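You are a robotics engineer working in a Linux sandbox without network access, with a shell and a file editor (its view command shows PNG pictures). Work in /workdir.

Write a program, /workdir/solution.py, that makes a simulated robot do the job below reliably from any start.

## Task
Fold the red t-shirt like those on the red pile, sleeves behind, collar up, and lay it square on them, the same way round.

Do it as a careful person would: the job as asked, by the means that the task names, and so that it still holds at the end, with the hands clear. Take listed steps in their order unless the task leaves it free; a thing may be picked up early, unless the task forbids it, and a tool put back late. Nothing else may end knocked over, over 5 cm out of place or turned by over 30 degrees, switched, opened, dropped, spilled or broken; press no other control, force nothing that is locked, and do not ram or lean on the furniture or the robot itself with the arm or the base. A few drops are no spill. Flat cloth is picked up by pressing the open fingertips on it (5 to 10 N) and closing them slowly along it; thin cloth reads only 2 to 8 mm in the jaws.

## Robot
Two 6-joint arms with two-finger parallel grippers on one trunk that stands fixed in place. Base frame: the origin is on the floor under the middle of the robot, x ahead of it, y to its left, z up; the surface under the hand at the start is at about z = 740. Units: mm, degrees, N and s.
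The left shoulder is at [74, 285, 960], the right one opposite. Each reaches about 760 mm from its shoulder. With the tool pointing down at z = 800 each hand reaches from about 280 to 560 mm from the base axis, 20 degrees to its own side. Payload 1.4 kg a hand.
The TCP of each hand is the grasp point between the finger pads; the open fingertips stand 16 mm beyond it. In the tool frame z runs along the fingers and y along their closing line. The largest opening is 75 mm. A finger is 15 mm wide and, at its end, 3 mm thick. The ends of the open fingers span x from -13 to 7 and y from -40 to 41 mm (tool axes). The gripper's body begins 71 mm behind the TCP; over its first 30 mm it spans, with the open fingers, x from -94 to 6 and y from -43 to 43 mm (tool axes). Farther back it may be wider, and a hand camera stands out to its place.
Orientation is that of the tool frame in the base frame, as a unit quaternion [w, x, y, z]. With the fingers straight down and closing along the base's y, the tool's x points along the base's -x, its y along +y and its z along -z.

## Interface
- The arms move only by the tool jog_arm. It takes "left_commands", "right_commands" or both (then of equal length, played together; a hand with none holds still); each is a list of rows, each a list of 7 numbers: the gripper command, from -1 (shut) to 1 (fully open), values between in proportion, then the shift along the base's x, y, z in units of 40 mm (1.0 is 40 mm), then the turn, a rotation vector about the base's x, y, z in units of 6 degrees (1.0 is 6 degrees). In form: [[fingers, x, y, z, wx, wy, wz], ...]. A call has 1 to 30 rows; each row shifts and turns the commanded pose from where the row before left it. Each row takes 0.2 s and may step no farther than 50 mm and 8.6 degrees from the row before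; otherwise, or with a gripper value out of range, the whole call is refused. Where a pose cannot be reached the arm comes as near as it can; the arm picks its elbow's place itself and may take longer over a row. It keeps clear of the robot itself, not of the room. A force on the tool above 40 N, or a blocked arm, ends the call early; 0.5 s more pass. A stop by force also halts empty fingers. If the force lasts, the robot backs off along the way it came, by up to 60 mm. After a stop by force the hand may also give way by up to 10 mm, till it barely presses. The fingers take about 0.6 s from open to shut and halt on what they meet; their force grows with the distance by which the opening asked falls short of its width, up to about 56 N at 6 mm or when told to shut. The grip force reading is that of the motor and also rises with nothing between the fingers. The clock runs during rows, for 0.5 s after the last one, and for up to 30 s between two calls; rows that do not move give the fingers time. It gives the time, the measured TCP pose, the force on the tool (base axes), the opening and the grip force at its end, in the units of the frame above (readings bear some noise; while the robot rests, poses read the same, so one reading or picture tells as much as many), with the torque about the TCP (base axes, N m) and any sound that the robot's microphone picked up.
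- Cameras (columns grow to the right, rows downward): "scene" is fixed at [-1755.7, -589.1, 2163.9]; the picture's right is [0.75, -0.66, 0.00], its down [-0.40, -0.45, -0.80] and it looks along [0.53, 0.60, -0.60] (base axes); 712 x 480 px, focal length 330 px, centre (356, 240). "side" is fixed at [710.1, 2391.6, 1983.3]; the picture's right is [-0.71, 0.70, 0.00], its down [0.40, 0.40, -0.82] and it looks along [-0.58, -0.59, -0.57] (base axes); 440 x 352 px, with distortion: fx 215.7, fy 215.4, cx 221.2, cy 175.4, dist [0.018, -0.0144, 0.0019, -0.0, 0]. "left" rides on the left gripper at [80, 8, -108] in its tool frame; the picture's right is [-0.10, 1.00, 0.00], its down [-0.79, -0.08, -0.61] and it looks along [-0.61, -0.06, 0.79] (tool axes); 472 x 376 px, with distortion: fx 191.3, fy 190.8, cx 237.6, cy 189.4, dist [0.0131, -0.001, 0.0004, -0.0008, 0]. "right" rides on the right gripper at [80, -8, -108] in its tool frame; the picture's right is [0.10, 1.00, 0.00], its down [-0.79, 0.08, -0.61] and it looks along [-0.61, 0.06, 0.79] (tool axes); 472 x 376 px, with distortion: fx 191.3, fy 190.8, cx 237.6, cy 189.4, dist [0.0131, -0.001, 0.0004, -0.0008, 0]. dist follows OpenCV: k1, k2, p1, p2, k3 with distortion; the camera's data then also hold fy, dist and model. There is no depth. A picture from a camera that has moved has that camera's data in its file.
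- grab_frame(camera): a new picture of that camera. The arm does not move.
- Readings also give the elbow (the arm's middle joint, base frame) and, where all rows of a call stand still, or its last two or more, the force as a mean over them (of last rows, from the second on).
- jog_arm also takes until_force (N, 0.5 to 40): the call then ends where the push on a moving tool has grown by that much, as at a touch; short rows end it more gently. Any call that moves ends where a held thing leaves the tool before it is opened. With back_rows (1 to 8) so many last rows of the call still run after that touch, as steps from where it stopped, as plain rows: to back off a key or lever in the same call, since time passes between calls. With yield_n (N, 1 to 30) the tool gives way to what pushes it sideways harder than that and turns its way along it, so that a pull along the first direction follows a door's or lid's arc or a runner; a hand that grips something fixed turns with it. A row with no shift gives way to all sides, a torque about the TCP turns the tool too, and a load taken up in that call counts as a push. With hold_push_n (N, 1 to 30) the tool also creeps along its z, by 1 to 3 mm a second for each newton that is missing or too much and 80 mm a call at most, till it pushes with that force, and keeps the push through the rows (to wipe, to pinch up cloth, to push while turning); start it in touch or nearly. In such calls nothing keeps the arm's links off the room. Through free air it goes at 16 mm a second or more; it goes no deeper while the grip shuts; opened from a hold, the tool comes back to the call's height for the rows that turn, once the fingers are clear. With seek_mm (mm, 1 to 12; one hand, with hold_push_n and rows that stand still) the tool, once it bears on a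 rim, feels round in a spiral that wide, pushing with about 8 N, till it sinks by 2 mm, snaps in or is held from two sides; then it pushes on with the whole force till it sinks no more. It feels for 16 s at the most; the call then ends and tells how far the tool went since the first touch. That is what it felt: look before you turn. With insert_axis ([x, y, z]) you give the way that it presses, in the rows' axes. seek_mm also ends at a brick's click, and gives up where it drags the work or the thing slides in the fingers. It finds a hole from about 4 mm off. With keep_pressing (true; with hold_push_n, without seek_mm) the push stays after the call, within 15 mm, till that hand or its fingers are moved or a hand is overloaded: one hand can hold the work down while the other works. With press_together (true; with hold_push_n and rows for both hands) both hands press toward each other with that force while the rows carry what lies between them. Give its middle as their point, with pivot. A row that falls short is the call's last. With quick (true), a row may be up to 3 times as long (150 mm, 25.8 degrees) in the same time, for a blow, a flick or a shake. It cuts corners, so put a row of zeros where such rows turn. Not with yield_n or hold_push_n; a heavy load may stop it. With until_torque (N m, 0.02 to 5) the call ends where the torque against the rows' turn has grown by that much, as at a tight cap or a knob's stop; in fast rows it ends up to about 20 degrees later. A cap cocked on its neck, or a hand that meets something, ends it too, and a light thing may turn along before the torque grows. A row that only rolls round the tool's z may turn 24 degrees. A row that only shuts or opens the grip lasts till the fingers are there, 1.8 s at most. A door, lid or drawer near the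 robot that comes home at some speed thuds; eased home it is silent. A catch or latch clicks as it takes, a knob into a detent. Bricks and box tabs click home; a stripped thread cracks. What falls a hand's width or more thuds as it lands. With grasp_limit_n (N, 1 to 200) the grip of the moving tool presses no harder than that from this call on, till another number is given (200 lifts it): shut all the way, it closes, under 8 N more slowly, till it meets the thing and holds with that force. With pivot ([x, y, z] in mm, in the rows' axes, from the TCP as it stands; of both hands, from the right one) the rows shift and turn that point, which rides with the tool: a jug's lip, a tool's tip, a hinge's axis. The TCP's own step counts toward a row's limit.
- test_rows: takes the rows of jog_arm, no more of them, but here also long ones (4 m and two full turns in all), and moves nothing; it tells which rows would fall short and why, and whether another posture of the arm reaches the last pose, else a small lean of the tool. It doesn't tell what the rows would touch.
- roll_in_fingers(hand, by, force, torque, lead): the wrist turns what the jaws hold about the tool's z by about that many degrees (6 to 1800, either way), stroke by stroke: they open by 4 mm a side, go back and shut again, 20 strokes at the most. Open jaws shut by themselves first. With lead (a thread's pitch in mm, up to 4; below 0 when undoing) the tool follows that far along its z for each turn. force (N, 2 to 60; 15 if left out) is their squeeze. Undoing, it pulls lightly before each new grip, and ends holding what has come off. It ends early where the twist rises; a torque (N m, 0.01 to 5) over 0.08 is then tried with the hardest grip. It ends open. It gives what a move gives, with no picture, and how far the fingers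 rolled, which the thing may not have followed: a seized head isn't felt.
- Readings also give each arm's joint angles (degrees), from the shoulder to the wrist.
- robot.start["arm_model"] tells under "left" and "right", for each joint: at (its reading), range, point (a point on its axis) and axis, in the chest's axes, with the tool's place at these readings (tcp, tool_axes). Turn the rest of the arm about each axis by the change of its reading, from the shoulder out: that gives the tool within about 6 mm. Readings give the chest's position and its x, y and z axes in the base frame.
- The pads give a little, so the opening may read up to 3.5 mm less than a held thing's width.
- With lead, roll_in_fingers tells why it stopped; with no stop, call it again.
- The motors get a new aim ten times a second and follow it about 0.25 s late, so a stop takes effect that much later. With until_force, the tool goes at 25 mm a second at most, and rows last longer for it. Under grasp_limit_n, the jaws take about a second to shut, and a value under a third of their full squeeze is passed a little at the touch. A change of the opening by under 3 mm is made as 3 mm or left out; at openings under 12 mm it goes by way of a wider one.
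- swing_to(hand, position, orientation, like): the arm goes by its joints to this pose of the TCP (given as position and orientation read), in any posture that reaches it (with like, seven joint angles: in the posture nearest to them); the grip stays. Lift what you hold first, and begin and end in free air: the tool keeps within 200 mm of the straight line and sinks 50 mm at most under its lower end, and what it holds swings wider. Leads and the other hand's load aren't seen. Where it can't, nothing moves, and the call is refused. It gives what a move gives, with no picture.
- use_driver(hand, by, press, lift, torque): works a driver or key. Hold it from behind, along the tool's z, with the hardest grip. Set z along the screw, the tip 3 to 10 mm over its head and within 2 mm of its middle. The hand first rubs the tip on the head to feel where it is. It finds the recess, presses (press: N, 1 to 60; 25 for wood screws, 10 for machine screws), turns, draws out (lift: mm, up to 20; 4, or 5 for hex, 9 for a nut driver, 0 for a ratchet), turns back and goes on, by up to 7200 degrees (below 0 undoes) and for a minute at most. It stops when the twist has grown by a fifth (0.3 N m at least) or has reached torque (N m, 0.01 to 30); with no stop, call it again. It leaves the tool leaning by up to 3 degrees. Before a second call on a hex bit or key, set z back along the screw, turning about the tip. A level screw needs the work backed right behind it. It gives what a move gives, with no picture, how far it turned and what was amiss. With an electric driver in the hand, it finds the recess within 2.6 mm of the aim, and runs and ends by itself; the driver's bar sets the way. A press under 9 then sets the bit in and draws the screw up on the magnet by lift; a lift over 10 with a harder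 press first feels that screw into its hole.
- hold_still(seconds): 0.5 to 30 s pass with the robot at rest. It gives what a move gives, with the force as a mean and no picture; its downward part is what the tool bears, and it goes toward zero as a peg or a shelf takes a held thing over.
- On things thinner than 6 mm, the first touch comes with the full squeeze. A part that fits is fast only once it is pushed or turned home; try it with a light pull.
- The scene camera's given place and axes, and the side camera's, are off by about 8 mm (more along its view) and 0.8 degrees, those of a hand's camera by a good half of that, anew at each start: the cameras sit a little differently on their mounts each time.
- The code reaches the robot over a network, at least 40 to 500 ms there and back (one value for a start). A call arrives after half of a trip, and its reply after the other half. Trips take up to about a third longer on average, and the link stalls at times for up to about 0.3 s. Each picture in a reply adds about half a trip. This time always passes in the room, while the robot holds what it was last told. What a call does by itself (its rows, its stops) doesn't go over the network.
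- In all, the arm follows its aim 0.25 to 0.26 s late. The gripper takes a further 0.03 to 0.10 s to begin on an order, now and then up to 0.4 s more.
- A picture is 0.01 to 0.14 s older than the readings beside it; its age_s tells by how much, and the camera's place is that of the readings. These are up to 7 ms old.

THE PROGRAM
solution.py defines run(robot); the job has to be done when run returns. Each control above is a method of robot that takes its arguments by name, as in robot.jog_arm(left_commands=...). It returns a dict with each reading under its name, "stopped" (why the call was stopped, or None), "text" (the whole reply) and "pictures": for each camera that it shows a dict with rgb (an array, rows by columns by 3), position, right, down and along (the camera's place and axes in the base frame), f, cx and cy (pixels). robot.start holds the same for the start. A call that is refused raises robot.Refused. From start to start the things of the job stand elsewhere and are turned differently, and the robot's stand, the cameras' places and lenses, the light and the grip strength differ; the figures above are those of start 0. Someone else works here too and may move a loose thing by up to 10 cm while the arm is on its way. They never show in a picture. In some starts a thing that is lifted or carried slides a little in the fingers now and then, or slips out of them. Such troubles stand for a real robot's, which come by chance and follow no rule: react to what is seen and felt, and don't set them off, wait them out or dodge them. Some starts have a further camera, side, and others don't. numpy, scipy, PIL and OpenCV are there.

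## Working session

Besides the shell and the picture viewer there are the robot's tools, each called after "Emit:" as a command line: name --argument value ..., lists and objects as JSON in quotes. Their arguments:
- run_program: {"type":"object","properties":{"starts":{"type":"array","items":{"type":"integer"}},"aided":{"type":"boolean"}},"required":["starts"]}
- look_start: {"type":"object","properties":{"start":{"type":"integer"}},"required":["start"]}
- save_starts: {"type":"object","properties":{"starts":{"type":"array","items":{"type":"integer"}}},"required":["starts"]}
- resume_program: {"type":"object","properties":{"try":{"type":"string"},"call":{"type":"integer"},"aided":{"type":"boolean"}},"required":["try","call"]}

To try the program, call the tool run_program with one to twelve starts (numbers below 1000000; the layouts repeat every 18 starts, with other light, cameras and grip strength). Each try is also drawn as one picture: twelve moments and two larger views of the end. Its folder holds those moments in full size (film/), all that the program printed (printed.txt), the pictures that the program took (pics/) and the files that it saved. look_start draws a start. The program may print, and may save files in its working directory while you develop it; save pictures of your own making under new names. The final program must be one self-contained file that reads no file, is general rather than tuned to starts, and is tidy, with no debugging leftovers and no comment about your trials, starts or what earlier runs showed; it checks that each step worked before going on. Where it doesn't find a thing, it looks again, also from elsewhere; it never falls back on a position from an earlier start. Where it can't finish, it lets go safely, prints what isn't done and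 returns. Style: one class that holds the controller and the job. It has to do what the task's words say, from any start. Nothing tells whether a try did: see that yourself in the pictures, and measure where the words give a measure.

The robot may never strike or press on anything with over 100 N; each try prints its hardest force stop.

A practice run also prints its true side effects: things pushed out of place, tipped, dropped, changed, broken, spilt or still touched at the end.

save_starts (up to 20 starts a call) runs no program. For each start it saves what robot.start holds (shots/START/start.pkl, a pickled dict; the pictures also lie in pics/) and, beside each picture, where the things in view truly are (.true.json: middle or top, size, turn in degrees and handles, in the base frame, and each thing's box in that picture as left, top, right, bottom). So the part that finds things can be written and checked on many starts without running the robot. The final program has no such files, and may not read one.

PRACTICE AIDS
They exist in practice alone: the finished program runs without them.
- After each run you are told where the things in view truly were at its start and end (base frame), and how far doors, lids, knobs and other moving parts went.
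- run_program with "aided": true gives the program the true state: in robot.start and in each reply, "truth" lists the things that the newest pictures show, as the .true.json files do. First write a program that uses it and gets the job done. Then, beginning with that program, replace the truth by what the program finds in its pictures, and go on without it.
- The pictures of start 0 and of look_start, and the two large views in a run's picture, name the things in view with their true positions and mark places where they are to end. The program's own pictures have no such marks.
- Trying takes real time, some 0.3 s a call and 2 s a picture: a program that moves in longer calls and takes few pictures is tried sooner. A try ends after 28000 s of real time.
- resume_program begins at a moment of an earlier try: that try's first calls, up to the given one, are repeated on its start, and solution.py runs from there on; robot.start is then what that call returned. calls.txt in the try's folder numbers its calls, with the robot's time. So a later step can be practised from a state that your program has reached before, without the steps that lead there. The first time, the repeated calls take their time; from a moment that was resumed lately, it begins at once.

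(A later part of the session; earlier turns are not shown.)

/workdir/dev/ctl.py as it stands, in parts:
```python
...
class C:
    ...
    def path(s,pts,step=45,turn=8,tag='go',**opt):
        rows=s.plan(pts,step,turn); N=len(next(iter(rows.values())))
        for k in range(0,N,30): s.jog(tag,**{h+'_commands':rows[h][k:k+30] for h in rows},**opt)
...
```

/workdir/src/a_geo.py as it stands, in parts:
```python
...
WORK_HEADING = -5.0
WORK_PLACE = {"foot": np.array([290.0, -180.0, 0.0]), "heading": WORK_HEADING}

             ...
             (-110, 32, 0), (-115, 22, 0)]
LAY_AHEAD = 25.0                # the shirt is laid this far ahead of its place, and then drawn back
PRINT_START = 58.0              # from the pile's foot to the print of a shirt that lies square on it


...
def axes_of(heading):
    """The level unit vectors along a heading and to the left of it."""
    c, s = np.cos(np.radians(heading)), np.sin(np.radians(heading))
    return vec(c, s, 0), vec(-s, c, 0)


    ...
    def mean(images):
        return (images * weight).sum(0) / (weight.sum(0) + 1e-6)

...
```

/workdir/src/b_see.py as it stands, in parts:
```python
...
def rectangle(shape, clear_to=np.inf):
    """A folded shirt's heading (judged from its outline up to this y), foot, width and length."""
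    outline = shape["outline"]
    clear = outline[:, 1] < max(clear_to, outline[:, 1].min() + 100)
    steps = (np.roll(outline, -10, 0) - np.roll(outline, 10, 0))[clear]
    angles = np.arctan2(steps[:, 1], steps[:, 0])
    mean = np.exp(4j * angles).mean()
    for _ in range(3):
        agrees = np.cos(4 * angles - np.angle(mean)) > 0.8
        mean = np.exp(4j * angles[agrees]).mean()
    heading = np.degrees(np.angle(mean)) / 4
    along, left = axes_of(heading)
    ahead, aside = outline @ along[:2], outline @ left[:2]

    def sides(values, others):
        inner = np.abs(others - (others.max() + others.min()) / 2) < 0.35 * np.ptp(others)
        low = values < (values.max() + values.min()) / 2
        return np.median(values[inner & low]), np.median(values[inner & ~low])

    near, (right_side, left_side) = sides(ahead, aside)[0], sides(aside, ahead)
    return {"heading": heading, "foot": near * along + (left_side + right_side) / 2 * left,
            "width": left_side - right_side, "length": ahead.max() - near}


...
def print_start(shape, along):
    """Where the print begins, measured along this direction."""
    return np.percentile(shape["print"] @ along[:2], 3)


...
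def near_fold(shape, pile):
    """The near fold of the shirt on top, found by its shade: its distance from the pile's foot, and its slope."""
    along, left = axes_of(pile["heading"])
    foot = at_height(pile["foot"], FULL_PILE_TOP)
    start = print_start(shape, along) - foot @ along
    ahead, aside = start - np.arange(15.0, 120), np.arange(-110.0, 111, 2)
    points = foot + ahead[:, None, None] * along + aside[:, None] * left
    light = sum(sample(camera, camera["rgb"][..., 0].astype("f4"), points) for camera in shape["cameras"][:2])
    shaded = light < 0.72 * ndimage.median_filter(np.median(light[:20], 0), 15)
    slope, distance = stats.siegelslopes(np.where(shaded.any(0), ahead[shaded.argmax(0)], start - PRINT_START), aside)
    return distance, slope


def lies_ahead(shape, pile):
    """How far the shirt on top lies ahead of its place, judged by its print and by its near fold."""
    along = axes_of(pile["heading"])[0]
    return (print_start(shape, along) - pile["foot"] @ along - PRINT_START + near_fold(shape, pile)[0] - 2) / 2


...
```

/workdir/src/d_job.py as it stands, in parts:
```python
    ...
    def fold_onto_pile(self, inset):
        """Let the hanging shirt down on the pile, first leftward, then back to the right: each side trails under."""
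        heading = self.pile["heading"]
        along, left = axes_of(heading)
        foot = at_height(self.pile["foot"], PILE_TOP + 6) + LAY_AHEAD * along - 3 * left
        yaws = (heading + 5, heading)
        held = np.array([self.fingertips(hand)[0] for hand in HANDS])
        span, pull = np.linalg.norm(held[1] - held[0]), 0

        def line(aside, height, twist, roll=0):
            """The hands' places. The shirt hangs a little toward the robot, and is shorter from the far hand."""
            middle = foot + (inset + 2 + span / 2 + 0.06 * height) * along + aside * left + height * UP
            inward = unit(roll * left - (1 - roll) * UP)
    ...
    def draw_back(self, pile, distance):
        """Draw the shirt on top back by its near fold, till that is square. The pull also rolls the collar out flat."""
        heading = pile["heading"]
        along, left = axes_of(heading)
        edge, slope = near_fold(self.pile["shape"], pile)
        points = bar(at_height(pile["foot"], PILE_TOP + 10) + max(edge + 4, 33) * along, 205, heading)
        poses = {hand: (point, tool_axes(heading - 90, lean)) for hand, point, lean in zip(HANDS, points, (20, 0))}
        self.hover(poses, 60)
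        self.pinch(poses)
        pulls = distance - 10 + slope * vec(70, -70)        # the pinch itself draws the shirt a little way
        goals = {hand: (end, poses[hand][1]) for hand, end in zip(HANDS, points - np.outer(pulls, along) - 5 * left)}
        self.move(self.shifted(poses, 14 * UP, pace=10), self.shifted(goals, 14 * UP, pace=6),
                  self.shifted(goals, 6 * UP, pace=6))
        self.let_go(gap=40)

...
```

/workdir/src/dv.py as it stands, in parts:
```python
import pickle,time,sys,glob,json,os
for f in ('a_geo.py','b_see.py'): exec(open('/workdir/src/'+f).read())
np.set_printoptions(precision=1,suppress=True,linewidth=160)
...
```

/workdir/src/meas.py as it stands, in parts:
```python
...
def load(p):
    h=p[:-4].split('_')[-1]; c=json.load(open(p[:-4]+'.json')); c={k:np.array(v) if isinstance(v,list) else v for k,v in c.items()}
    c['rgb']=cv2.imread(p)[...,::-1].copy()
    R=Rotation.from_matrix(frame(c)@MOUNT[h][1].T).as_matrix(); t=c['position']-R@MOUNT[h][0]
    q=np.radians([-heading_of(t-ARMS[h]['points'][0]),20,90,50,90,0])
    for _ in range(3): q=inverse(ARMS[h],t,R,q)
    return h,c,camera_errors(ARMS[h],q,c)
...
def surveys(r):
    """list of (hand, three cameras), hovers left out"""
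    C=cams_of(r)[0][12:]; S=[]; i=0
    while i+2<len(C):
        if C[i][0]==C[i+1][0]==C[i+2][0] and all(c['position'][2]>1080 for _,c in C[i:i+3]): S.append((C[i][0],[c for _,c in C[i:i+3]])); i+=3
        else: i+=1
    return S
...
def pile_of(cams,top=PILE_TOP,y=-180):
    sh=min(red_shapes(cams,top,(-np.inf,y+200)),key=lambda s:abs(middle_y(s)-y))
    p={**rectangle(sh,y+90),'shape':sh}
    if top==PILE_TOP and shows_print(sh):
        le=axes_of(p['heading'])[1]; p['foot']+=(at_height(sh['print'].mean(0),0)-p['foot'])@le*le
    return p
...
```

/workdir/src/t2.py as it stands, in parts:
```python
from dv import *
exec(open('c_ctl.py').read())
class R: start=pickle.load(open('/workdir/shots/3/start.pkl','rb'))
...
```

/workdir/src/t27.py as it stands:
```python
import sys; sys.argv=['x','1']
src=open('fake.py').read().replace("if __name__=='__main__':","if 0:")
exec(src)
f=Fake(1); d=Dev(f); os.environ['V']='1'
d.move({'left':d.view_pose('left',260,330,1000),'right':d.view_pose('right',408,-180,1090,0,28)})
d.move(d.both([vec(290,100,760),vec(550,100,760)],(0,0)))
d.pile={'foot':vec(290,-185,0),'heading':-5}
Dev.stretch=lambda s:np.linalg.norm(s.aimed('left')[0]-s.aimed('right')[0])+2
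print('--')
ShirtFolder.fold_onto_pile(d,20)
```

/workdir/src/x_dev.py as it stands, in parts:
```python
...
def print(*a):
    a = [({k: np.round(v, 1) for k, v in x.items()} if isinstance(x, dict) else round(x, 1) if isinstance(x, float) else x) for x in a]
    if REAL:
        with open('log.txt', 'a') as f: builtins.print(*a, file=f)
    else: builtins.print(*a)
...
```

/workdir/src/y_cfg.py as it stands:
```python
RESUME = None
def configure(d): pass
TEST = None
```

```bash
cd /workdir/src; cp ../solution.py old/solution_050.py; python3 m2.py 050
```

```text
050_start132 pile [ 294.7 -190.3] -4.5
    pile  212  216  221  225  139  138 | -136 -134 -133 -134 -133 -133 |  322  338  329  340  327 |  112   -0  361
   after  133  140  140  138  137  134 | -136 -137 -136 -135 -138 -142 |  349  351  341  350  337 |  146   -0  283 ahead 23 fold 29 -0
   after  139  137  135  135  135  132 | -138 -136 -137 -138 -142 -141 |  335  343  326  335  318 |  114   -3  281 ahead -5 fold 4 -0
050_start133 pile [ 310.2 -193.4] -4.8
    pile  215  219  225  230  135  134 | -135 -134 -134 -136 -136 -135 |  312  325  318  328  315 |  100   -0  366
   after  130  129  132  135  135  134 | -135 -133 -133 -134 -139 -139 |  336  334  327  342  335 |  163   -3  274 ahead 27 fold 25 15
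   after  129  130  130  133  136  135 | -141 -137 -137 -138 -140 -138 |  334  343  324  327  317 |  118   -4  277 ahead -10 fold -9 -3
050_start134 pile [ 290.7 -185.2] -4.4
    pile  206  210  215  220  135  134 | -136 -134 -135 -135 -135 -135 |  326  341  332  343  327 |  116    0  355
   after  131  129  131  131  132  130 | -135 -140 -140 -136 -137 -144 |  346  353  351  344  337 |  161   -7  275 ahead 34 fold 36 1
   after  130  129  128  129  131  130 | -144 -144 -144 -141 -147 -144 |  320  337  321  332  318 |  119   -9  278 ahead -5 fold -0 9
050_start135 pile [ 309.2 -191.5] -4.8
    pile  213  218  223  228  135  135 | -134 -133 -133 -135 -135 -134 |  321  334  327  335  323 |  111    0  362
   after  131  131  132  133  134  133 | -134 -138 -136 -137 -140 -142 |  343  335  334  330  338 |  162   -0  276 ahead 30 fold 27 15
   after  131  130  128  131  134  136 | -143 -140 -140 -138 -141 -136 |  328  344  327  335  318 |  124   -2  279 ahead -2 fold -1 -0
```

View /workdir/v/a.png

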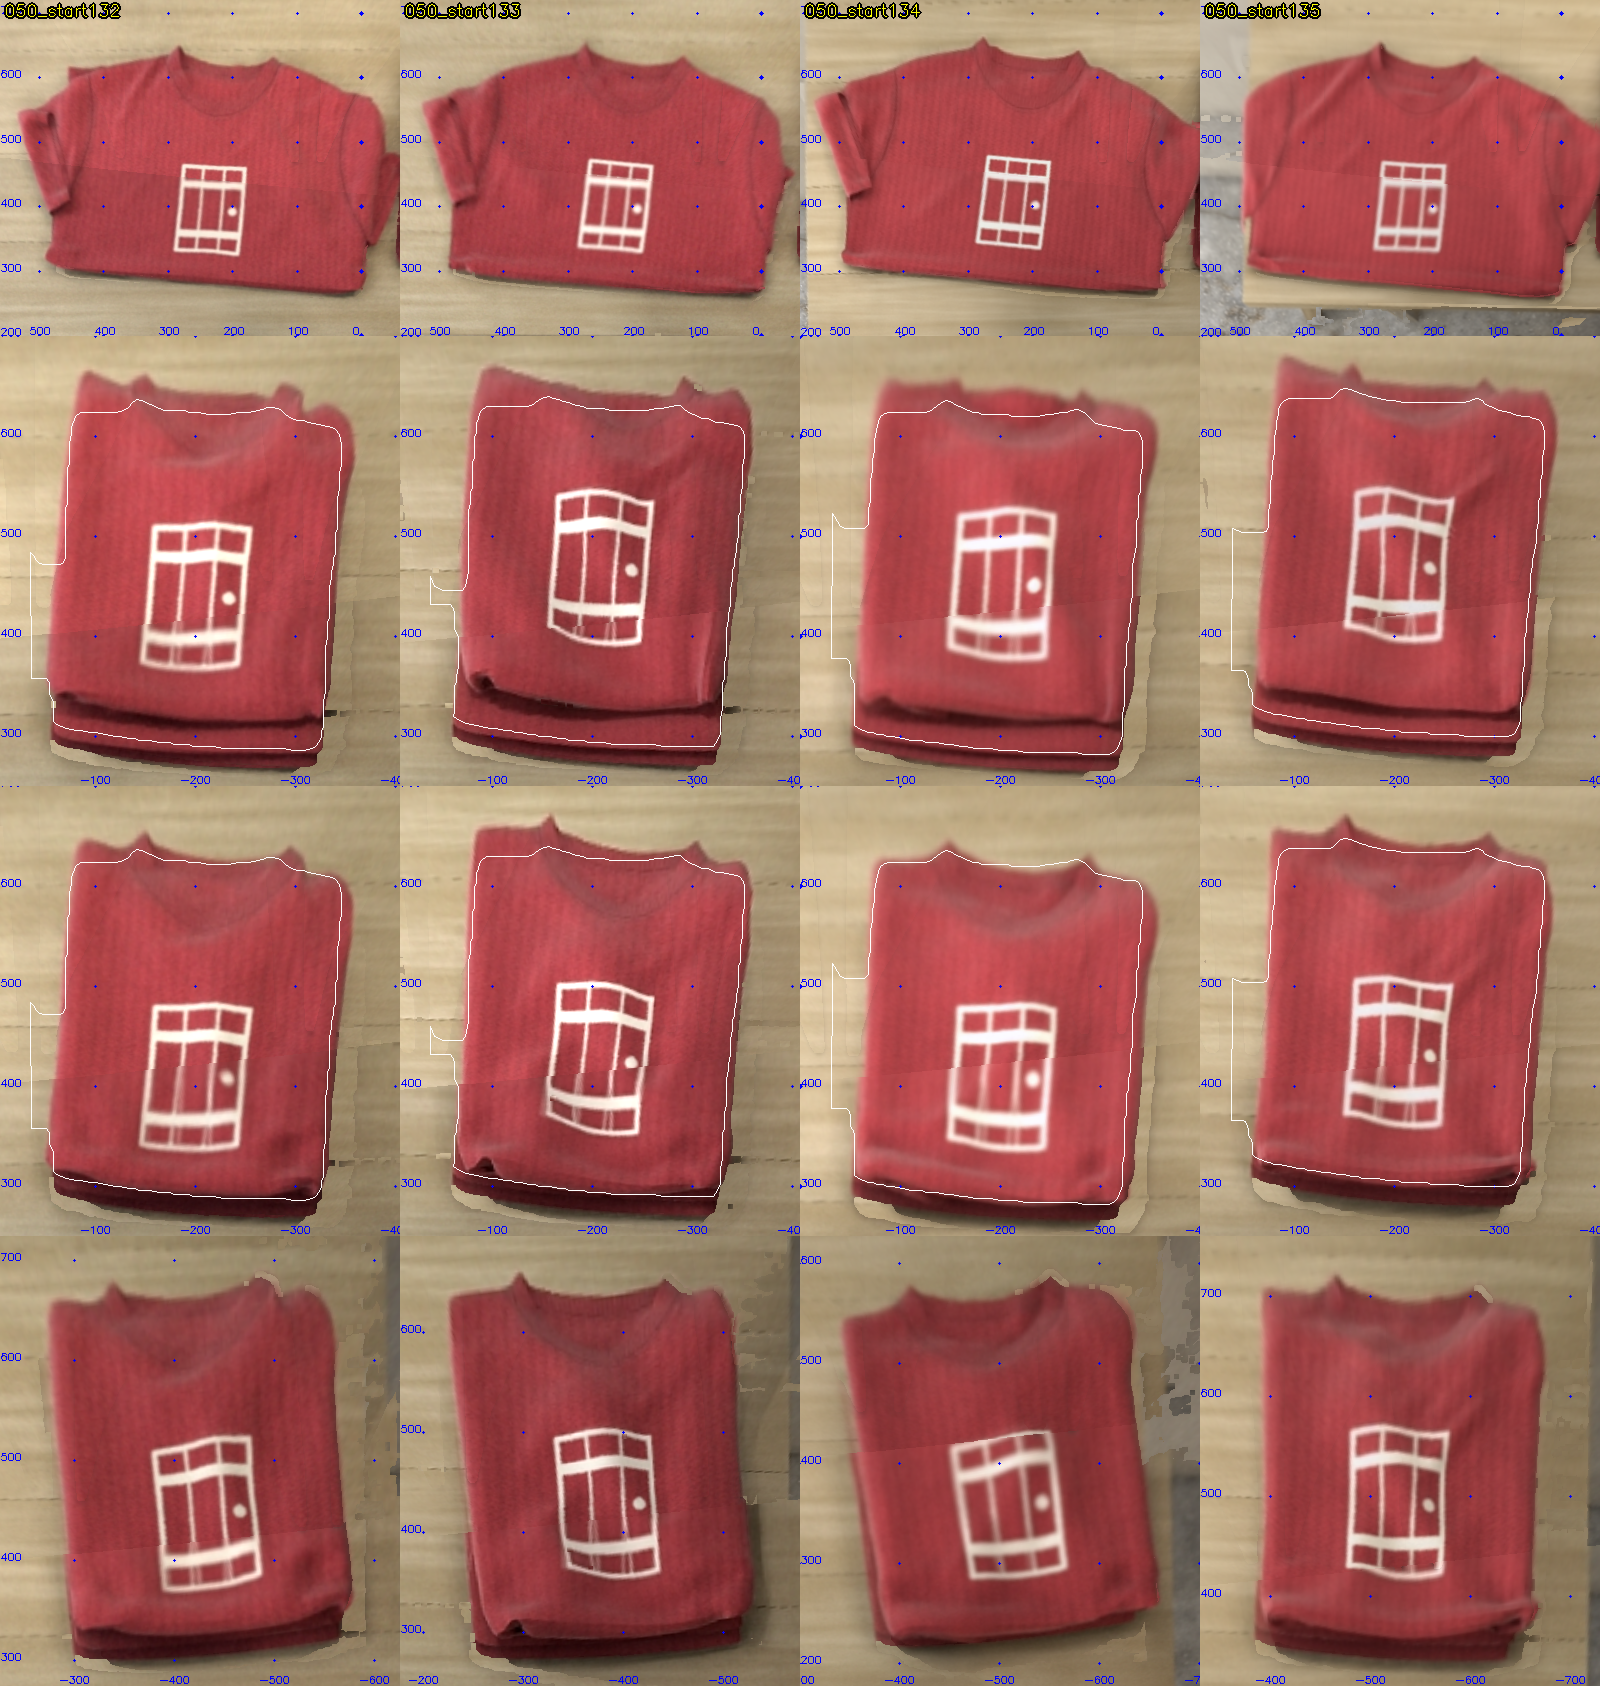

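```bash
cd /workdir/src; grep -l MISHAP ../runs/0[2-4]*/log.txt | head -20; grep -h "RuntimeError" ../runs/0[2-4]*/log.txt | grep -v raise | sort | uniq -c
cat > t31.py <<'E'
from meas import *
def rect2(shape,clear_to):
    outline=shape['outline']; b=rectangle(shape,clear_to); al,le=axes_of(b['heading'])
    clear = outline[:, 1] < max(clear_to, outline[:, 1].min() + 100)
    a,s=outline[clear]@al[:2],outline[clear]@le[:2]
    inner=np.abs(s-(s.max()+s.min())/2)<.35*np.ptp(s); low=a<(a.max()+a.min())/2
    pr=shape['print'].mean(0)@al[:2]
    return pr-b['foot']@al, pr-np.median(a[inner&low]),b['heading']
def one(r):
    if os.path.exists(r+'/log.txt'):
        V=[pickle.load(open(f,'rb')) for f in sorted(glob.glob(r+'/view*.pkl'))]
        S=[('left' if v[0][0]['position'][1]>0 else 'right',v[0]) for v in V[1:]]
    else: S=surveys(r)
    last=max(i for i,s in enumerate(S) if s[0]=='left')
    pl=pile_of(S[last-1][1]); return r[14:],rect2(pl['shape'],-90)
if __name__=='__main__':
    runs=[r for a in sys.argv[1:] for r in sorted(glob.glob(f'/workdir/runs/{a}*'))]
    R=Pool(2).map(one,runs)
    for n,x in R: print(n,np.array(x),end='; ')
    A=np.array([x for _,x in R]); print('\n',A.mean(0),A.std(0))
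E
python3 t31.py 050 049 048 047 046 040 039 038 037 036 035 034
```

```text
../runs/032_start37/log.txt
      1     except (RuntimeError, self.robot.Refused):
      4 RuntimeError: the arms were stopped: out of reach
      1 RuntimeError: the cloth has been moved
      3 RuntimeError: the fingers did not get hold of the cloth
      6 RuntimeError: the right hand cannot reach the side of the pile
      1 RuntimeError: the shirt does not lie flat and face up
      1 RuntimeError: the shirt slipped out of the right hand
050_start132 [111.6 113.7  -4.5]; 050_start133 [ 99.7 113.4  -4.8]; 050_start134 [116.  118.   -4.4]; 050_start135 [111.3 113.2  -4.8]; 049_start128 [113.7 118.   -4.4]; 049_start129 [112.1 116.3  -4.3]; 049_start130 [111.  115.8  -4.1]; 049_start131 [115.2 118.9  -5.4]; 048_start124 [110.4 116.4  -4.5]; 048_start125 [110.8 112.2  -4.6]; 048_start126 [113.2 115.2  -5.2]; 048_start127 [113.5 115.6  -3.1]; 047_start82 [114.2 114.3  -5.1]; 047_start83 [109.6 113.3  -5.8]; 047_start84 [112.  117.1  -4. ]; 047_start85 [112.3 114.5  -4.4]; 046_start120 [114.5 115.9  -4.6]; 046_start121 [111.4 116.   -4.3]; 046_start122 [113.  115.6  -5.4]; 046_start123 [112.9 115.   -5.4]; 040_start75 [112.6 114.7  -4.1]; 040_start76 [117.6 117.7  -4.8]; 040_start77 [119.1 121.1  -5.2]; 040_start81 [112.4 114.5  -5.1]; 039_start108 [113.6 116.   -5.2]; 039_start113 [117.8 119.5  -5.7]; 039_start117 [110.5 114.8  -4.9]; 039_start95 [116.1 118.   -4.4]; 038_start108 [113.2 115.7  -5.1]; 038_start109 [113.6 115.4  -4.1]; 038_start113 [118.7 121.   -5.8]; 038_start117 [110.  113.8  -5.3]; 037_start56 [115.5 117.5  -4.5]; 037_start57 [113.1 116.1  -4.3]; 037_start58 [112.1 117.2  -4.7]; 037_start61 [111.2 114.2  -4.6]; 036_start55 [111.4 115.2  -3.9]; 036_start59 [116.5 118.3  -5.2];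 036_start60 [109.6 113.5  -4.8]; 036_start71 [111.3 113.4  -4.8]; 035_start51 [115.5 117.8  -5. ]; 035_start54 [107.4 115.6  -5.4]; 035_start63 [112.8 114.6  -5.6]; 035_start65 [111.7 116.   -5.8]; 034_start44 [122.  124.4  -4. ]; 034_start48 [116.5 117.4  -4.9]; 034_start49 [113.8 115.7  -4.7]; 034_start50 [111.1 117.7  -4.6]; 
 [113.  116.2  -4.8] [3.4 2.3 0.6]
```

```bash
cd /workdir/runs; grep -v "jog_arm$\|grab_frame$" 048_start124/calls.txt | head; sed -n 1,170p 048_start124/calls.txt | awk '{printf "%s:%s%s ", $1, $2, ($4=="grab_frame"?"G":"")} END{print ""}'; cat 048_start124/printed.txt; grep -il "force" 0[34]*/log.txt | head -20; grep -ih -B1 "force" 0[34]*/log.txt | cut -c1-200 | head -50
```

```text
1:1.8 2:2.0G 3:2.1G 4:3.6 5:3.7G 6:3.9G 7:6.0 8:6.1G 9:6.3G 10:9.9 11:10.0G 12:10.3G 13:15.9 14:16.0G 15:16.2G 16:20.0 17:20.1G 18:20.3G 19:36.9 20:37.0G 21:37.2G 22:38.9 23:42.4 24:48.0 25:49.0 26:50.0 27:50.9 28:51.8 29:52.8 30:53.7 31:58.5 32:66.3 33:67.3 34:70.0 35:71.9 36:75.3 37:75.4G 38:77.0 39:77.1G 40:78.9 41:79.0G 42:83.4 43:83.5G 44:83.7G 45:85.4 46:89.1 47:92.8 48:93.7 49:94.8 50:95.8 51:96.7 52:97.6 53:108.0 54:109.9 55:112.6 56:115.9 57:119.3 58:119.5G 59:121.5 60:121.7G 61:123.4 62:123.6G 63:126.3 64:128.5 65:128.8G 66:130.8 67:130.9G 68:132.7 69:132.8G 70:138.3 71:139.4 72:140.5 73:141.5 74:142.6 75:143.9 76:145.7 77:146.5 78:149.9 79:150.0G 80:152.0 81:152.2G 82:153.9 83:154.0G 84:159.5 85:160.7 86:161.8 87:162.8 88:163.9 89:165.0 90:166.3 91:168.0 92:168.9 93:172.2 94:172.3G 95:174.3 96:174.4G 97:176.2 98:176.4G 99:178.9 100:179.8 101:179.9G 102:181.9 103:182.0G 104:183.9 105:184.0G 106:187.6 107:190.9 108:191.1G 109:191.3G 110:193.1 111:203.3 112:205.3 113:207.5 114:208.9 115:212.9 116:218.4 117:219.3 118:228.9 119:232.5 120:239.1 121:242.0 122:245.6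 123:248.5 124:248.7G 125:250.6 126:250.8G 127:252.5 128:252.6G 129:257.4 130:259.0 131:273.0 132:275.6 133:278.3 134:281.6 135:285.5 136:285.6G 137:287.6 138:287.7G 139:289.6 140:289.8G 141:295.3 142:296.5 143:297.7 144:298.8 145:299.9 146:301.2 147:302.9 148:303.7 149:306.9 150:307.1G 151:309.0 152:309.1G 153:310.9 154:311.1G 155:316.9 156:317.9 157:319.1 158:320.2 159:321.5 160:322.8 161:324.5 162:325.4 163:328.6 164:328.7G 165:330.7 166:330.8G 167:332.6 168:332.7G 
039_start113/log.txt
#76 753s t143.5 r[393 -692 749] e[0 -34 15] w13.2
#77 756s t144.9 r[403 -658 750] e[1 -55 15] w13.2 stops so far: 1, the hardest at 40 N stopped in row 3 (right hand): the force on the tool passed its limit at 40 N (the reading
```

```bash
cd /workdir; mkdir -p src/old/v50; cp src/[a-e]_*.py src/old/v50/; python3 - <<'E'
def sub(f,a,b):
    s=open(f).read(); assert s.count(a)==1,(f,a,s.count(a)); open(f,'w').write(s.replace(a,b))
A,B,C,D=['src/'+x for x in('a_geo.py','b_see.py','c_ctl.py','d_job.py')]
sub(B,'''    """A folded shirt's heading (judged from its outline up to this y), foot, width and length."""''',
'''    """A folded shirt's heading and foot (judged from its outline up to this y), its width and its length."""''')
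sub(B,'sides(ahead, aside)[0], sides(aside, ahead)','sides(ahead[clear], aside[clear])[0], sides(aside, ahead)')
sub(A,'[290.0, -180.0, 0.0]','[287.0, -180.0, 0.0]')
sub(A,'''LAY_AHEAD = 25.0                # the shirt is laid this far ahead of its place, and then drawn back
PRINT_START = 58.0              # from the pile's foot to the print of a shirt that lies square on it
''','''LAY_AHEAD = 28.0                # the shirt is laid this far ahead of the pile's foot, and then drawn back

# A shirt that lies square on the pile: its near fold and the start of its print, from the pile's foot.
SQUARE_FOLD, SQUARE_PRINT = 5.0, 61.0
''')
sub(B,'''    slope, distance = stats.siegelslopes(np.where(shaded.any(0), ahead[shaded.argmax(0)], start - PRINT_START), aside)
''','''    edges = np.where(shaded.any(0), ahead[shaded.argmax(0)], start - SQUARE_PRINT + SQUARE_FOLD)
    slope, distance = stats.siegelslopes(edges, aside)
''')
sub(B,'''    return (print_start(shape, along) - pile["foot"] @ along - PRINT_START + near_fold(shape, pile)[0] - 2) / 2
''','''    start = print_start(shape, along) - pile["foot"] @ along
    return (start - SQUARE_PRINT + near_fold(shape, pile)[0] - SQUARE_FOLD) / 2
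''')
sub(D,'LAY_AHEAD * along - 3 * left','LAY_AHEAD * along - 2 * left')
sub(D,'max(edge + 4, 33)','max(edge + 4, 36)')
E
awk 'length>120{print FILENAME": "FNR": "length}' src/[a-e]_*.py; sh mkfinal; python3 src/undefined.py | grep -v "unused local"; cd src; python3 m2.py 050 | grep -v "^    pile"; cp y_plain.py y_cfg.py; sh ../mk; python3 t27.py | tail -3; python3 t25.py | tail -8; sh ../mkfinal; diff old/solution_050.py ../solution.py
```

```text
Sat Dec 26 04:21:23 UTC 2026
unused globals {'run'}
missing attrs set()
unused {'work', '__init__'}
050_start132 pile [ 292.6 -190.1] -4.5
   after  133  140  140  138  137  135 | -136 -137 -136 -135 -138 -142 |  351  353  343  352  339 |  148   -0  283 ahead 22 fold 31 -0
   after  139  137  135  135  135  133 | -138 -137 -137 -138 -142 -141 |  337  345  328  338  320 |  116   -3  281 ahead -6 fold 6 -0
050_start133 pile [ 296.5 -192.2] -4.8
   after  130  128  132  134  135  135 | -135 -133 -133 -134 -137 -140 |  349  348  341  356  348 |  176   -3  275 ahead 37 fold 39 15
   after  130  130  131  132  135  136 | -138 -138 -137 -137 -141 -139 |  348  357  337  341  331 |  131   -4  276 ahead 0 fold 5 -3
050_start134 pile [ 288.7 -185. ] -4.4
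   after  131  129  131  131  132  131 | -135 -140 -140 -136 -137 -143 |  348  355  353  346  339 |  163   -7  275 ahead 33 fold 38 1
   after  130  129  128  129  131  130 | -143 -144 -144 -141 -146 -145 |  322  339  323  334  321 |  121   -9  277 ahead -6 fold 2 9
050_start135 pile [ 307.3 -191.3] -4.8
   after  131  131  132  133  134  133 | -134 -138 -136 -137 -140 -143 |  345  336  336  332  340 |  164   -0  277 ahead 29 fold 29 15
   after  131  130  128  131  134  136 | -143 -139 -140 -138 -141 -137 |  330  346  329  337  320 |  126   -2  279 ahead -3 fold 1 -0
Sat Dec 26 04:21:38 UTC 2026
[25: arm 96 body 69 table 78 dq 6] [315 -295 815] [589 -336 813]
[9: arm 85 body 63 table 78 dq 7] [299 -273 909] [568 -392 899]
[22: arm 124 body 84 table 165 dq 24] [258 330 1016] [400 -189 1104]
[7: arm 196 body 154 table 268 dq 11] [258 330 1016] [400 -180 1104]
--
[14: arm 60 body 153 table 167 dq 9] [343 -85 871] [326 -295 872]
   pinch at [342 -90 786][-94 20] [326 -295 786][-94 0]
[4: arm 60 body 163 table 85 dq 7] [343 -85 789] [326 -295 790]
[12: arm 60 body 163 table 82 dq 0] [343 -85 786] [326 -295 787]
[10: arm 60 body 138 table 92 dq 2] [317 -88 807] [301 -298 808]
[8: arm 60 body 138 table 103 dq 10] [319 -69 914] [301 -298 918]
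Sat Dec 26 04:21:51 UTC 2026
28c28
< WORK_PLACE = {"foot": np.array([290.0, -180.0, 0.0]), "heading": WORK_HEADING}
---
> WORK_PLACE = {"foot": np.array([287.0, -180.0, 0.0]), "heading": WORK_HEADING}
45,46c45,48
< LAY_AHEAD = 25.0                # the shirt is laid this far ahead of its place, and then drawn back
< PRINT_START = 58.0              # from the pile's foot to the print of a shirt that lies square on it
---
> LAY_AHEAD = 28.0                # the shirt is laid this far ahead of the pile's foot, and then drawn back
> 
> # A shirt that lies square on the pile: its near fold and the start of its print, from the pile's foot.
> SQUARE_FOLD, SQUARE_PRINT = 5.0, 61.0
389c391
<     """A folded shirt's heading (judged from its outline up to this y), foot, width and length."""
---
>     """A folded shirt's heading and foot (judged from its outline up to this y), its width and its length."""
407c409
<     near, (right_side, left_side) = sides(ahead, aside)[0], sides(aside, ahead)
---
>     near, (right_side, left_side) = sides(ahead[clear], aside[clear])[0], sides(aside, ahead)
481c483,484
<     slope, distance = stats.siegelslopes(np.where(shaded.any(0), ahead[shaded.argmax(0)], start - PRINT_START), aside)
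---
>     edges = np.where(shaded.any(0), ahead[shaded.argmax(0)], start - SQUARE_PRINT + SQUARE_FOLD)
>     slope, distance = stats.siegelslopes(edges, aside)
488c491,492
<     return (print_start(shape, along) - pile["foot"] @ along - PRINT_START + near_fold(shape, pile)[0] - 2) / 2
---
>     start = print_start(shape, along) - pile["foot"] @ along
>     return (start - SQUARE_PRINT + near_fold(shape, pile)[0] - SQUARE_FOLD) / 2
968c972
<         foot = at_height(self.pile["foot"], PILE_TOP + 6) + LAY_AHEAD * along - 3 * left
---
>         foot = at_height(self.pile["foot"], PILE_TOP + 6) + LAY_AHEAD * along - 2 * left
1003c1007
<         points = bar(at_height(pile["foot"], PILE_TOP + 10) + max(edge + 4, 33) * along, 205, heading)
---
>         points = bar(at_height(pile["foot"], PILE_TOP + 10) + max(edge + 4, 36) * along, 205, heading)
```

Emit:
run_program --starts '[136,137,138,139]'

```text
start 136: the program ran to its end; ended at 360 s after 185 calls; force stops 0; side effects: none; picture: runs/051_start136/film.png
truly, at the start (base frame, mm): red t-shirt middle [421.0, 18.0, 756.0], its own corners (two of the hem, then the upper outer ends) [[442.0, 407.0, 743.0], [561.0, 58.0, 742.0], [553.0, -71.0, 741.0], [479.0, -137.0, 741.0]], the middle of its top edge [265.0, -166.0, 746.0], 32% lying open; folded red t-shirt middle [486.0, -451.0, 769.0], turned -71.0 degrees; folded red t-shirt middle [486.0, -448.0, 749.0], turned -74.0 degrees
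truly, at the end (base frame, mm): red t-shirt middle [484.0, -440.0, 791.0], its own corners (two of the hem, then the upper outer ends) [[596.0, -386.0, 781.0], [602.0, -482.0, 795.0], [530.0, -389.0, 788.0], [549.0, -443.0, 780.0]], the middle of its top edge [657.0, -392.0, 781.0], 29% lying open; folded red t-shirt middle [502.0, -436.0, 769.0], turned -72.0 degrees; folded red t-shirt middle [500.0, -441.0, 749.0], turned -73.0 degrees

start 137: the program ran to its end; ended at 440 s after 204 calls; force stops 0; side effects: none; picture: runs/051_start137/film.png
truly, at the start (base frame, mm): red t-shirt middle [459.0, -65.0, 756.0], its own corners (two of the hem, then the upper outer ends) [[547.0, 315.0, 743.0], [604.0, -49.0, 742.0], [574.0, -175.0, 741.0], [489.0, -228.0, 741.0]], the middle of its top edge [274.0, -219.0, 746.0], 33% lying open
truly, at the end (base frame, mm): red t-shirt middle [487.0, -540.0, 791.0], its own corners (two of the hem, then the upper outer ends) [[644.0, -494.0, 781.0], [602.0, -554.0, 780.0], [538.0, -510.0, 791.0], [557.0, -577.0, 780.0]], the middle of its top edge [667.0, -541.0, 781.0], 28% lying open; folded red t-shirt middle [510.0, -532.0, 769.0], turned -89.0 degrees; folded red t-shirt middle [512.0, -531.0, 749.0], turned -90.0 degrees

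start 138: the program ran to its end; ended at 360 s after 169 calls; force stops 0; side effects: none; picture: runs/051_start138/film.png
truly, at the start (base frame, mm): red t-shirt middle [399.0, -39.0, 756.0], its own corners (two of the hem, then the upper outer ends) [[419.0, 350.0, 743.0], [539.0, 2.0, 742.0], [531.0, -127.0, 741.0], [457.0, -194.0, 741.0]], the middle of its top edge [244.0, -224.0, 746.0], 33% lying open; folded red t-shirt middle [423.0, -475.0, 769.0], turned -85.0 degrees; folded red t-shirt middle [426.0, -466.0, 749.0], turned -87.0 degrees
truly, at the end (base frame, mm): red t-shirt middle [430.0, -470.0, 791.0], its own corners (two of the hem, then the upper outer ends) [[582.0, -408.0, 783.0], [540.0, -526.0, 791.0], [498.0, -434.0, 791.0], [489.0, -505.0, 785.0]], the middle of its top edge [615.0, -457.0, 781.0], 29% lying open; folded red t-shirt middle [441.0, -465.0, 769.0], turned -85.0 degrees; folded red t-shirt middle [440.0, -459.0, 749.0], turned -85.0 degrees
Not done: the shirt folded neatly on the pile (it sticks out over the pile).

start 139: the program ran to its end; ended at 352 s after 167 calls; force stops 0; side effects: none; picture: runs/051_start139/film.png
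truly, at the start (base frame, mm): red t-shirt middle [424.0, 45.0, 756.0], its own corners (two of the hem, then the upper outer ends) [[479.0, 431.0, 743.0], [567.0, 73.0, 742.0], [548.0, -55.0, 741.0], [468.0, -114.0, 741.0]], the middle of its top edge [253.0, -125.0, 746.0], 33% lying open; folded red t-shirt middle [451.0, -434.0, 769.0], turned -86.0 degrees; folded red t-shirt middle [454.0, -427.0, 749.0], turned -89.0 degrees
truly, at the end (base frame, mm): red t-shirt middle [437.0, -445.0, 793.0], its own corners (two of the hem, then the upper outer ends) [[538.0, -479.0, 782.0], [569.0, -482.0, 784.0], [503.0, -398.0, 790.0], [535.0, -477.0, 780.0]], the middle of its top edge [631.0, -422.0, 781.0], 29% lying open; folded red t-shirt middle [459.0, -431.0, 769.0], turned -87.0 degrees; folded red t-shirt middle [461.0, -428.0, 749.0], turned -88.0 degrees
```

```bash
cd /workdir/src; cp ../solution.py old/solution_051.py; python3 m2.py 051
```

```text
051_start136 pile [ 306.  -193.4] -6.6
    pile  216  223  230  237  137  137 | -135 -134 -133 -135 -134 -134 |  327  342  334  344  332 |  115   -0  371
   after  133  143  144  142  140  140 | -135 -132 -132 -135 -139 -143 |  356  349  342  354  335 |  154   -3  287 ahead 24 fold 29 -12
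   after  139  146  144  144  144  144 | -135 -133 -132 -131 -137 -138 |  338  347  326  341  319 |  122   -1  284 ahead -5 fold 4 -12
051_start137 pile [ 303.6 -194.6] -5.1
    pile  216  221  227  232  136  136 | -133 -131 -132 -134 -134 -134 |  327  341  333  343  329 |  114    0  366
   after  130  137  138  138  139  137 | -132 -135 -129 -125 -132 -132 |  347  344  343  353  335 |  156    4  274 ahead 27 fold 33 -0
   after  135  137  135  135  135  135 | -140 -135 -130 -130 -131 -127 |  327  338  321  336  320 |  121    0  277 ahead -5 fold 3 -0
   after  135  137  135  134  134  134 | -140 -137 -132 -131 -131 -127 |  328  338  322  338  320 |  122   -0  277 ahead -3 fold 5 -0
051_start138 pile [ 285.7 -189.7] -4.2
    pile  211  215  219  224  227  134 | -134 -133 -134 -135 -134 -135 |  328  340  334  344  329 |  117    0  362
   after  131  141  143  140  136  133 | -133 -132 -134 -134 -138 -142 |  369  382  344  362  356 |  161    7  285 ahead 33 fold 39 0
   after  132  138  137  133  130  128 | -131 -135 -136 -140 -147 -144 |  350  368  338  350  329 |  121    3  285 ahead -1 fold 10 12
051_start139 pile [ 291.6 -186.5] -4.8
    pile  208  213  218  223  137  136 | -136 -134 -134 -136 -136 -136 |  327  342  335  343  330 |  116   -0  358
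   after  133  132  121  124  127  131 | -135 -132 -132 -131 -130 -133 |  343  346  343  348  360 |  170    7  267 ahead 29 fold 22 6
   after  133  133  123  126  131  136 | -140 -137 -136 -134 -133 -133 |  343  359  341  352  338 |  134    6  276 ahead -2 fold -7 22
```

View /workdir/v/a.png

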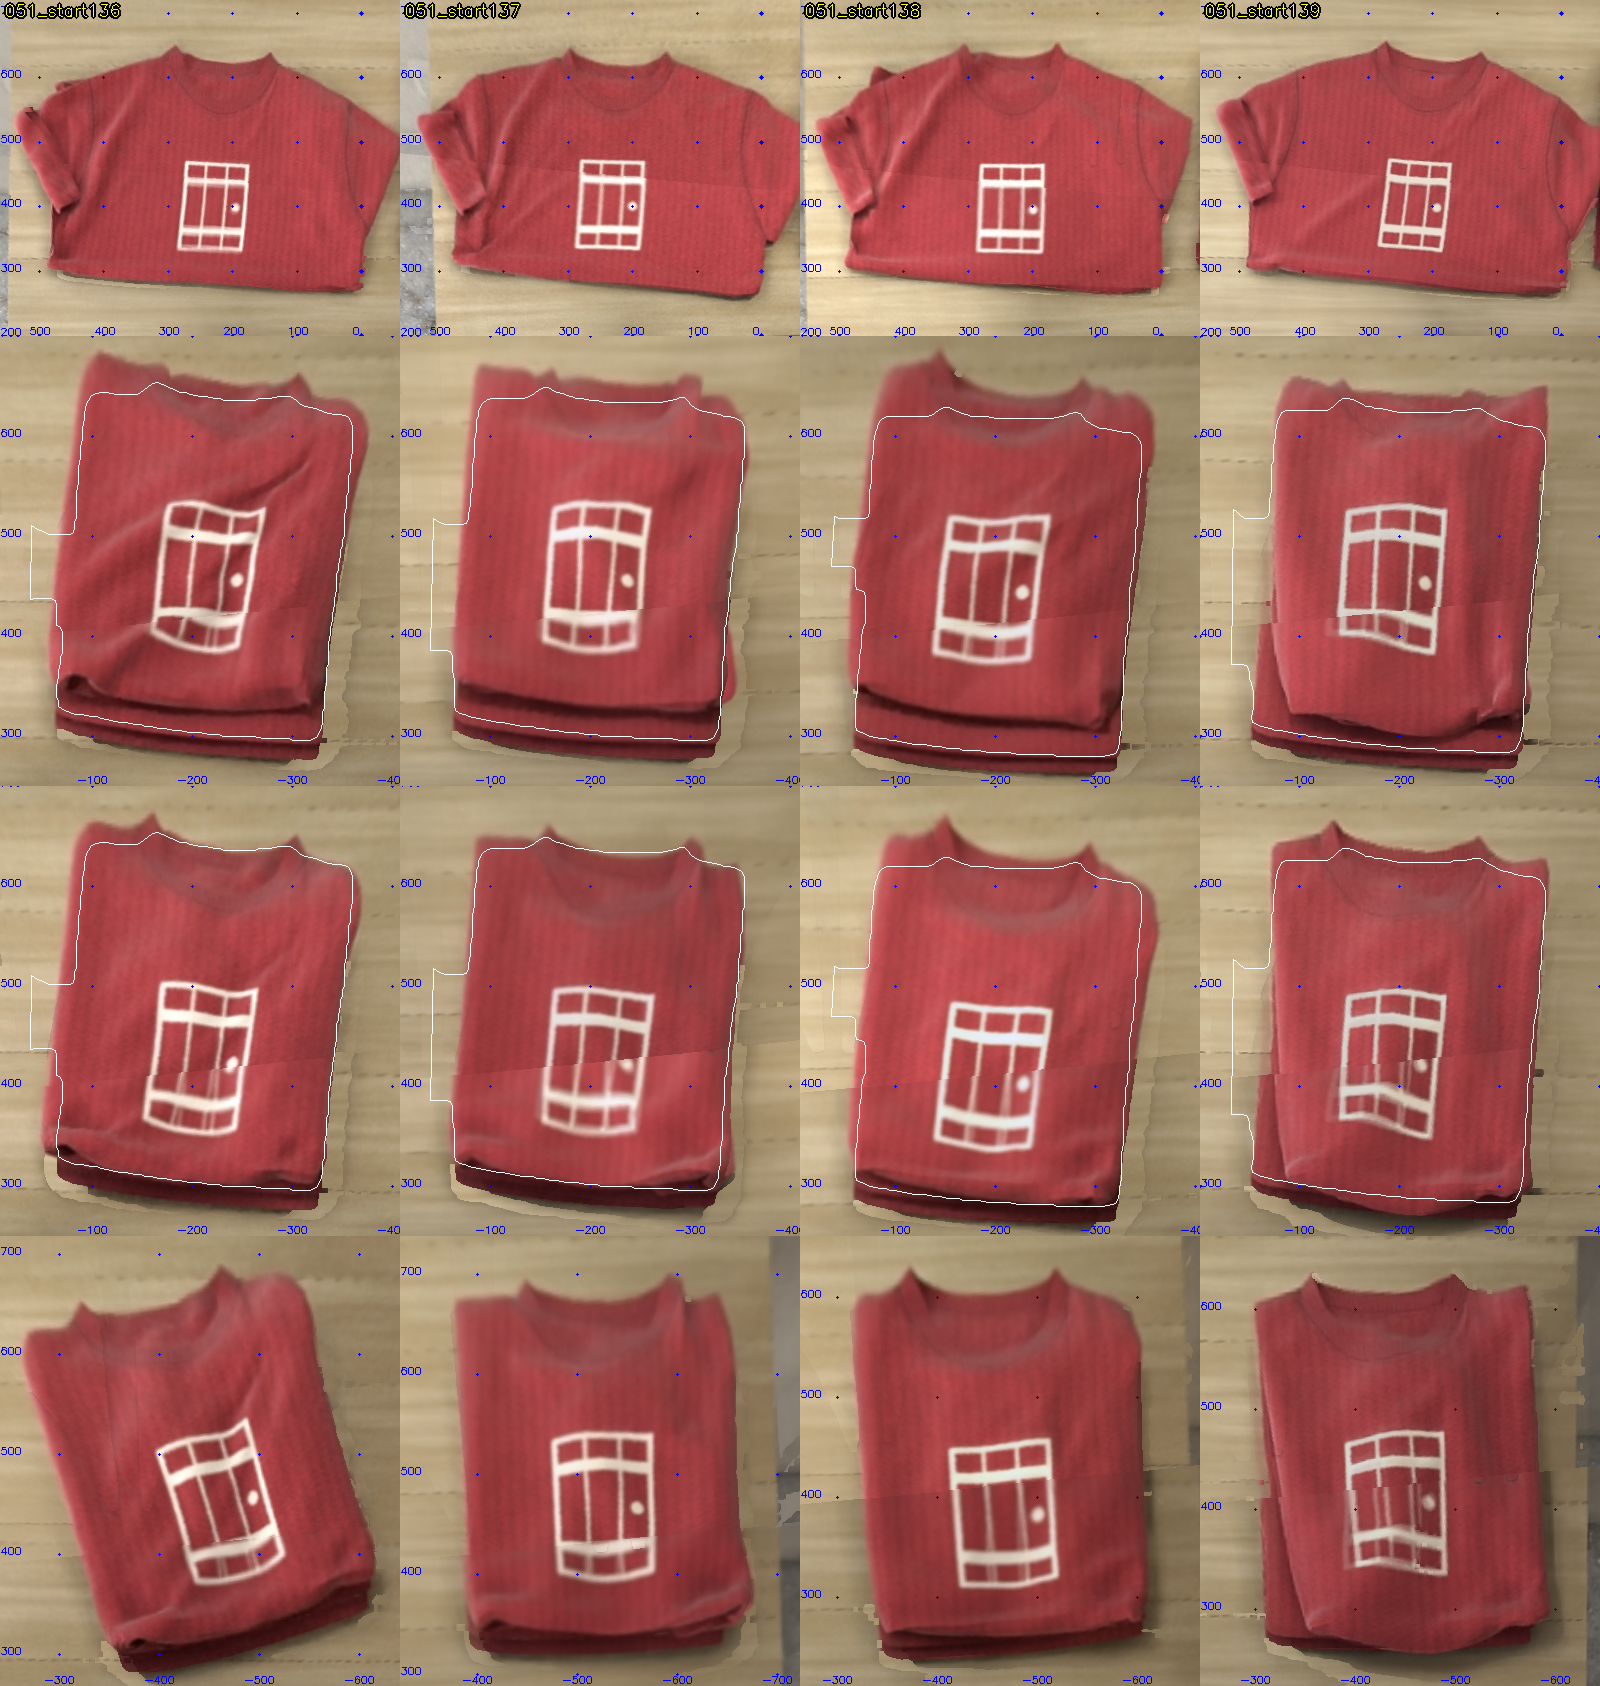

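```bash
cd /workdir; python3 - <<'E'
import glob,cv2,numpy as np
rows=[]
for s,k in ((139,0),(139,1),(138,1)):
    P=sorted(glob.glob(f'runs/051_start{s}/pics/*_[lr]*.png')); hands=[p[-8:-4] for p in P]
    ll=max(i for i,h in enumerate(hands) if h=='left'); S=P[ll+2+3*k:ll+5+3*k]
    rows.append(np.hstack([cv2.resize(cv2.imread(p)[y:y+200,x:x+240],None,fx=2.3,fy=2.3,interpolation=cv2.INTER_CUBIC) for p,y,x in zip(S,(70,60,0),(180,40,120))]))
cv2.imwrite('v/b.png',np.vstack(rows))
E
sed -n 85,140p runs/051_start139/calls.txt | awk '{printf "%s:%s%s ", $1, $2, ($4=="grab_frame"?"G":"")} END{print ""}'; ls runs/051_start139/film
```

```text
85:169.7 86:170.9 87:172.2 88:173.5 89:175.3 90:176.2 91:180.1 92:180.3G 93:182.7 94:182.9G 95:185.2 96:185.4G 97:188.0 98:189.3 99:189.5G 100:192.0 101:192.2G 102:194.5 103:194.7G 104:197.5 105:200.7 106:200.9G 107:201.2G 108:202.9 109:213.2 110:215.7 111:217.9 112:219.5 113:227.8 114:233.9 115:234.9 116:244.8 117:248.6 118:254.9 119:257.7 120:263.1 121:264.0 122:266.1 123:266.3G 124:268.8 125:269.0G 126:271.2 127:271.4G 128:276.3 129:277.9 130:287.1 131:289.7 132:292.4 133:295.8 134:300.1 135:300.2G 136:302.7 137:302.9G 138:305.2 139:305.4G 140:310.7 
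00_0s.png
01_24s.png
02_48s.png
03_73s.png
04_92s.png
05_118s.png
06_144s.png
07_171s.png
08_203s.png
09_263s.png
10_312s.png
11_352s.png
```

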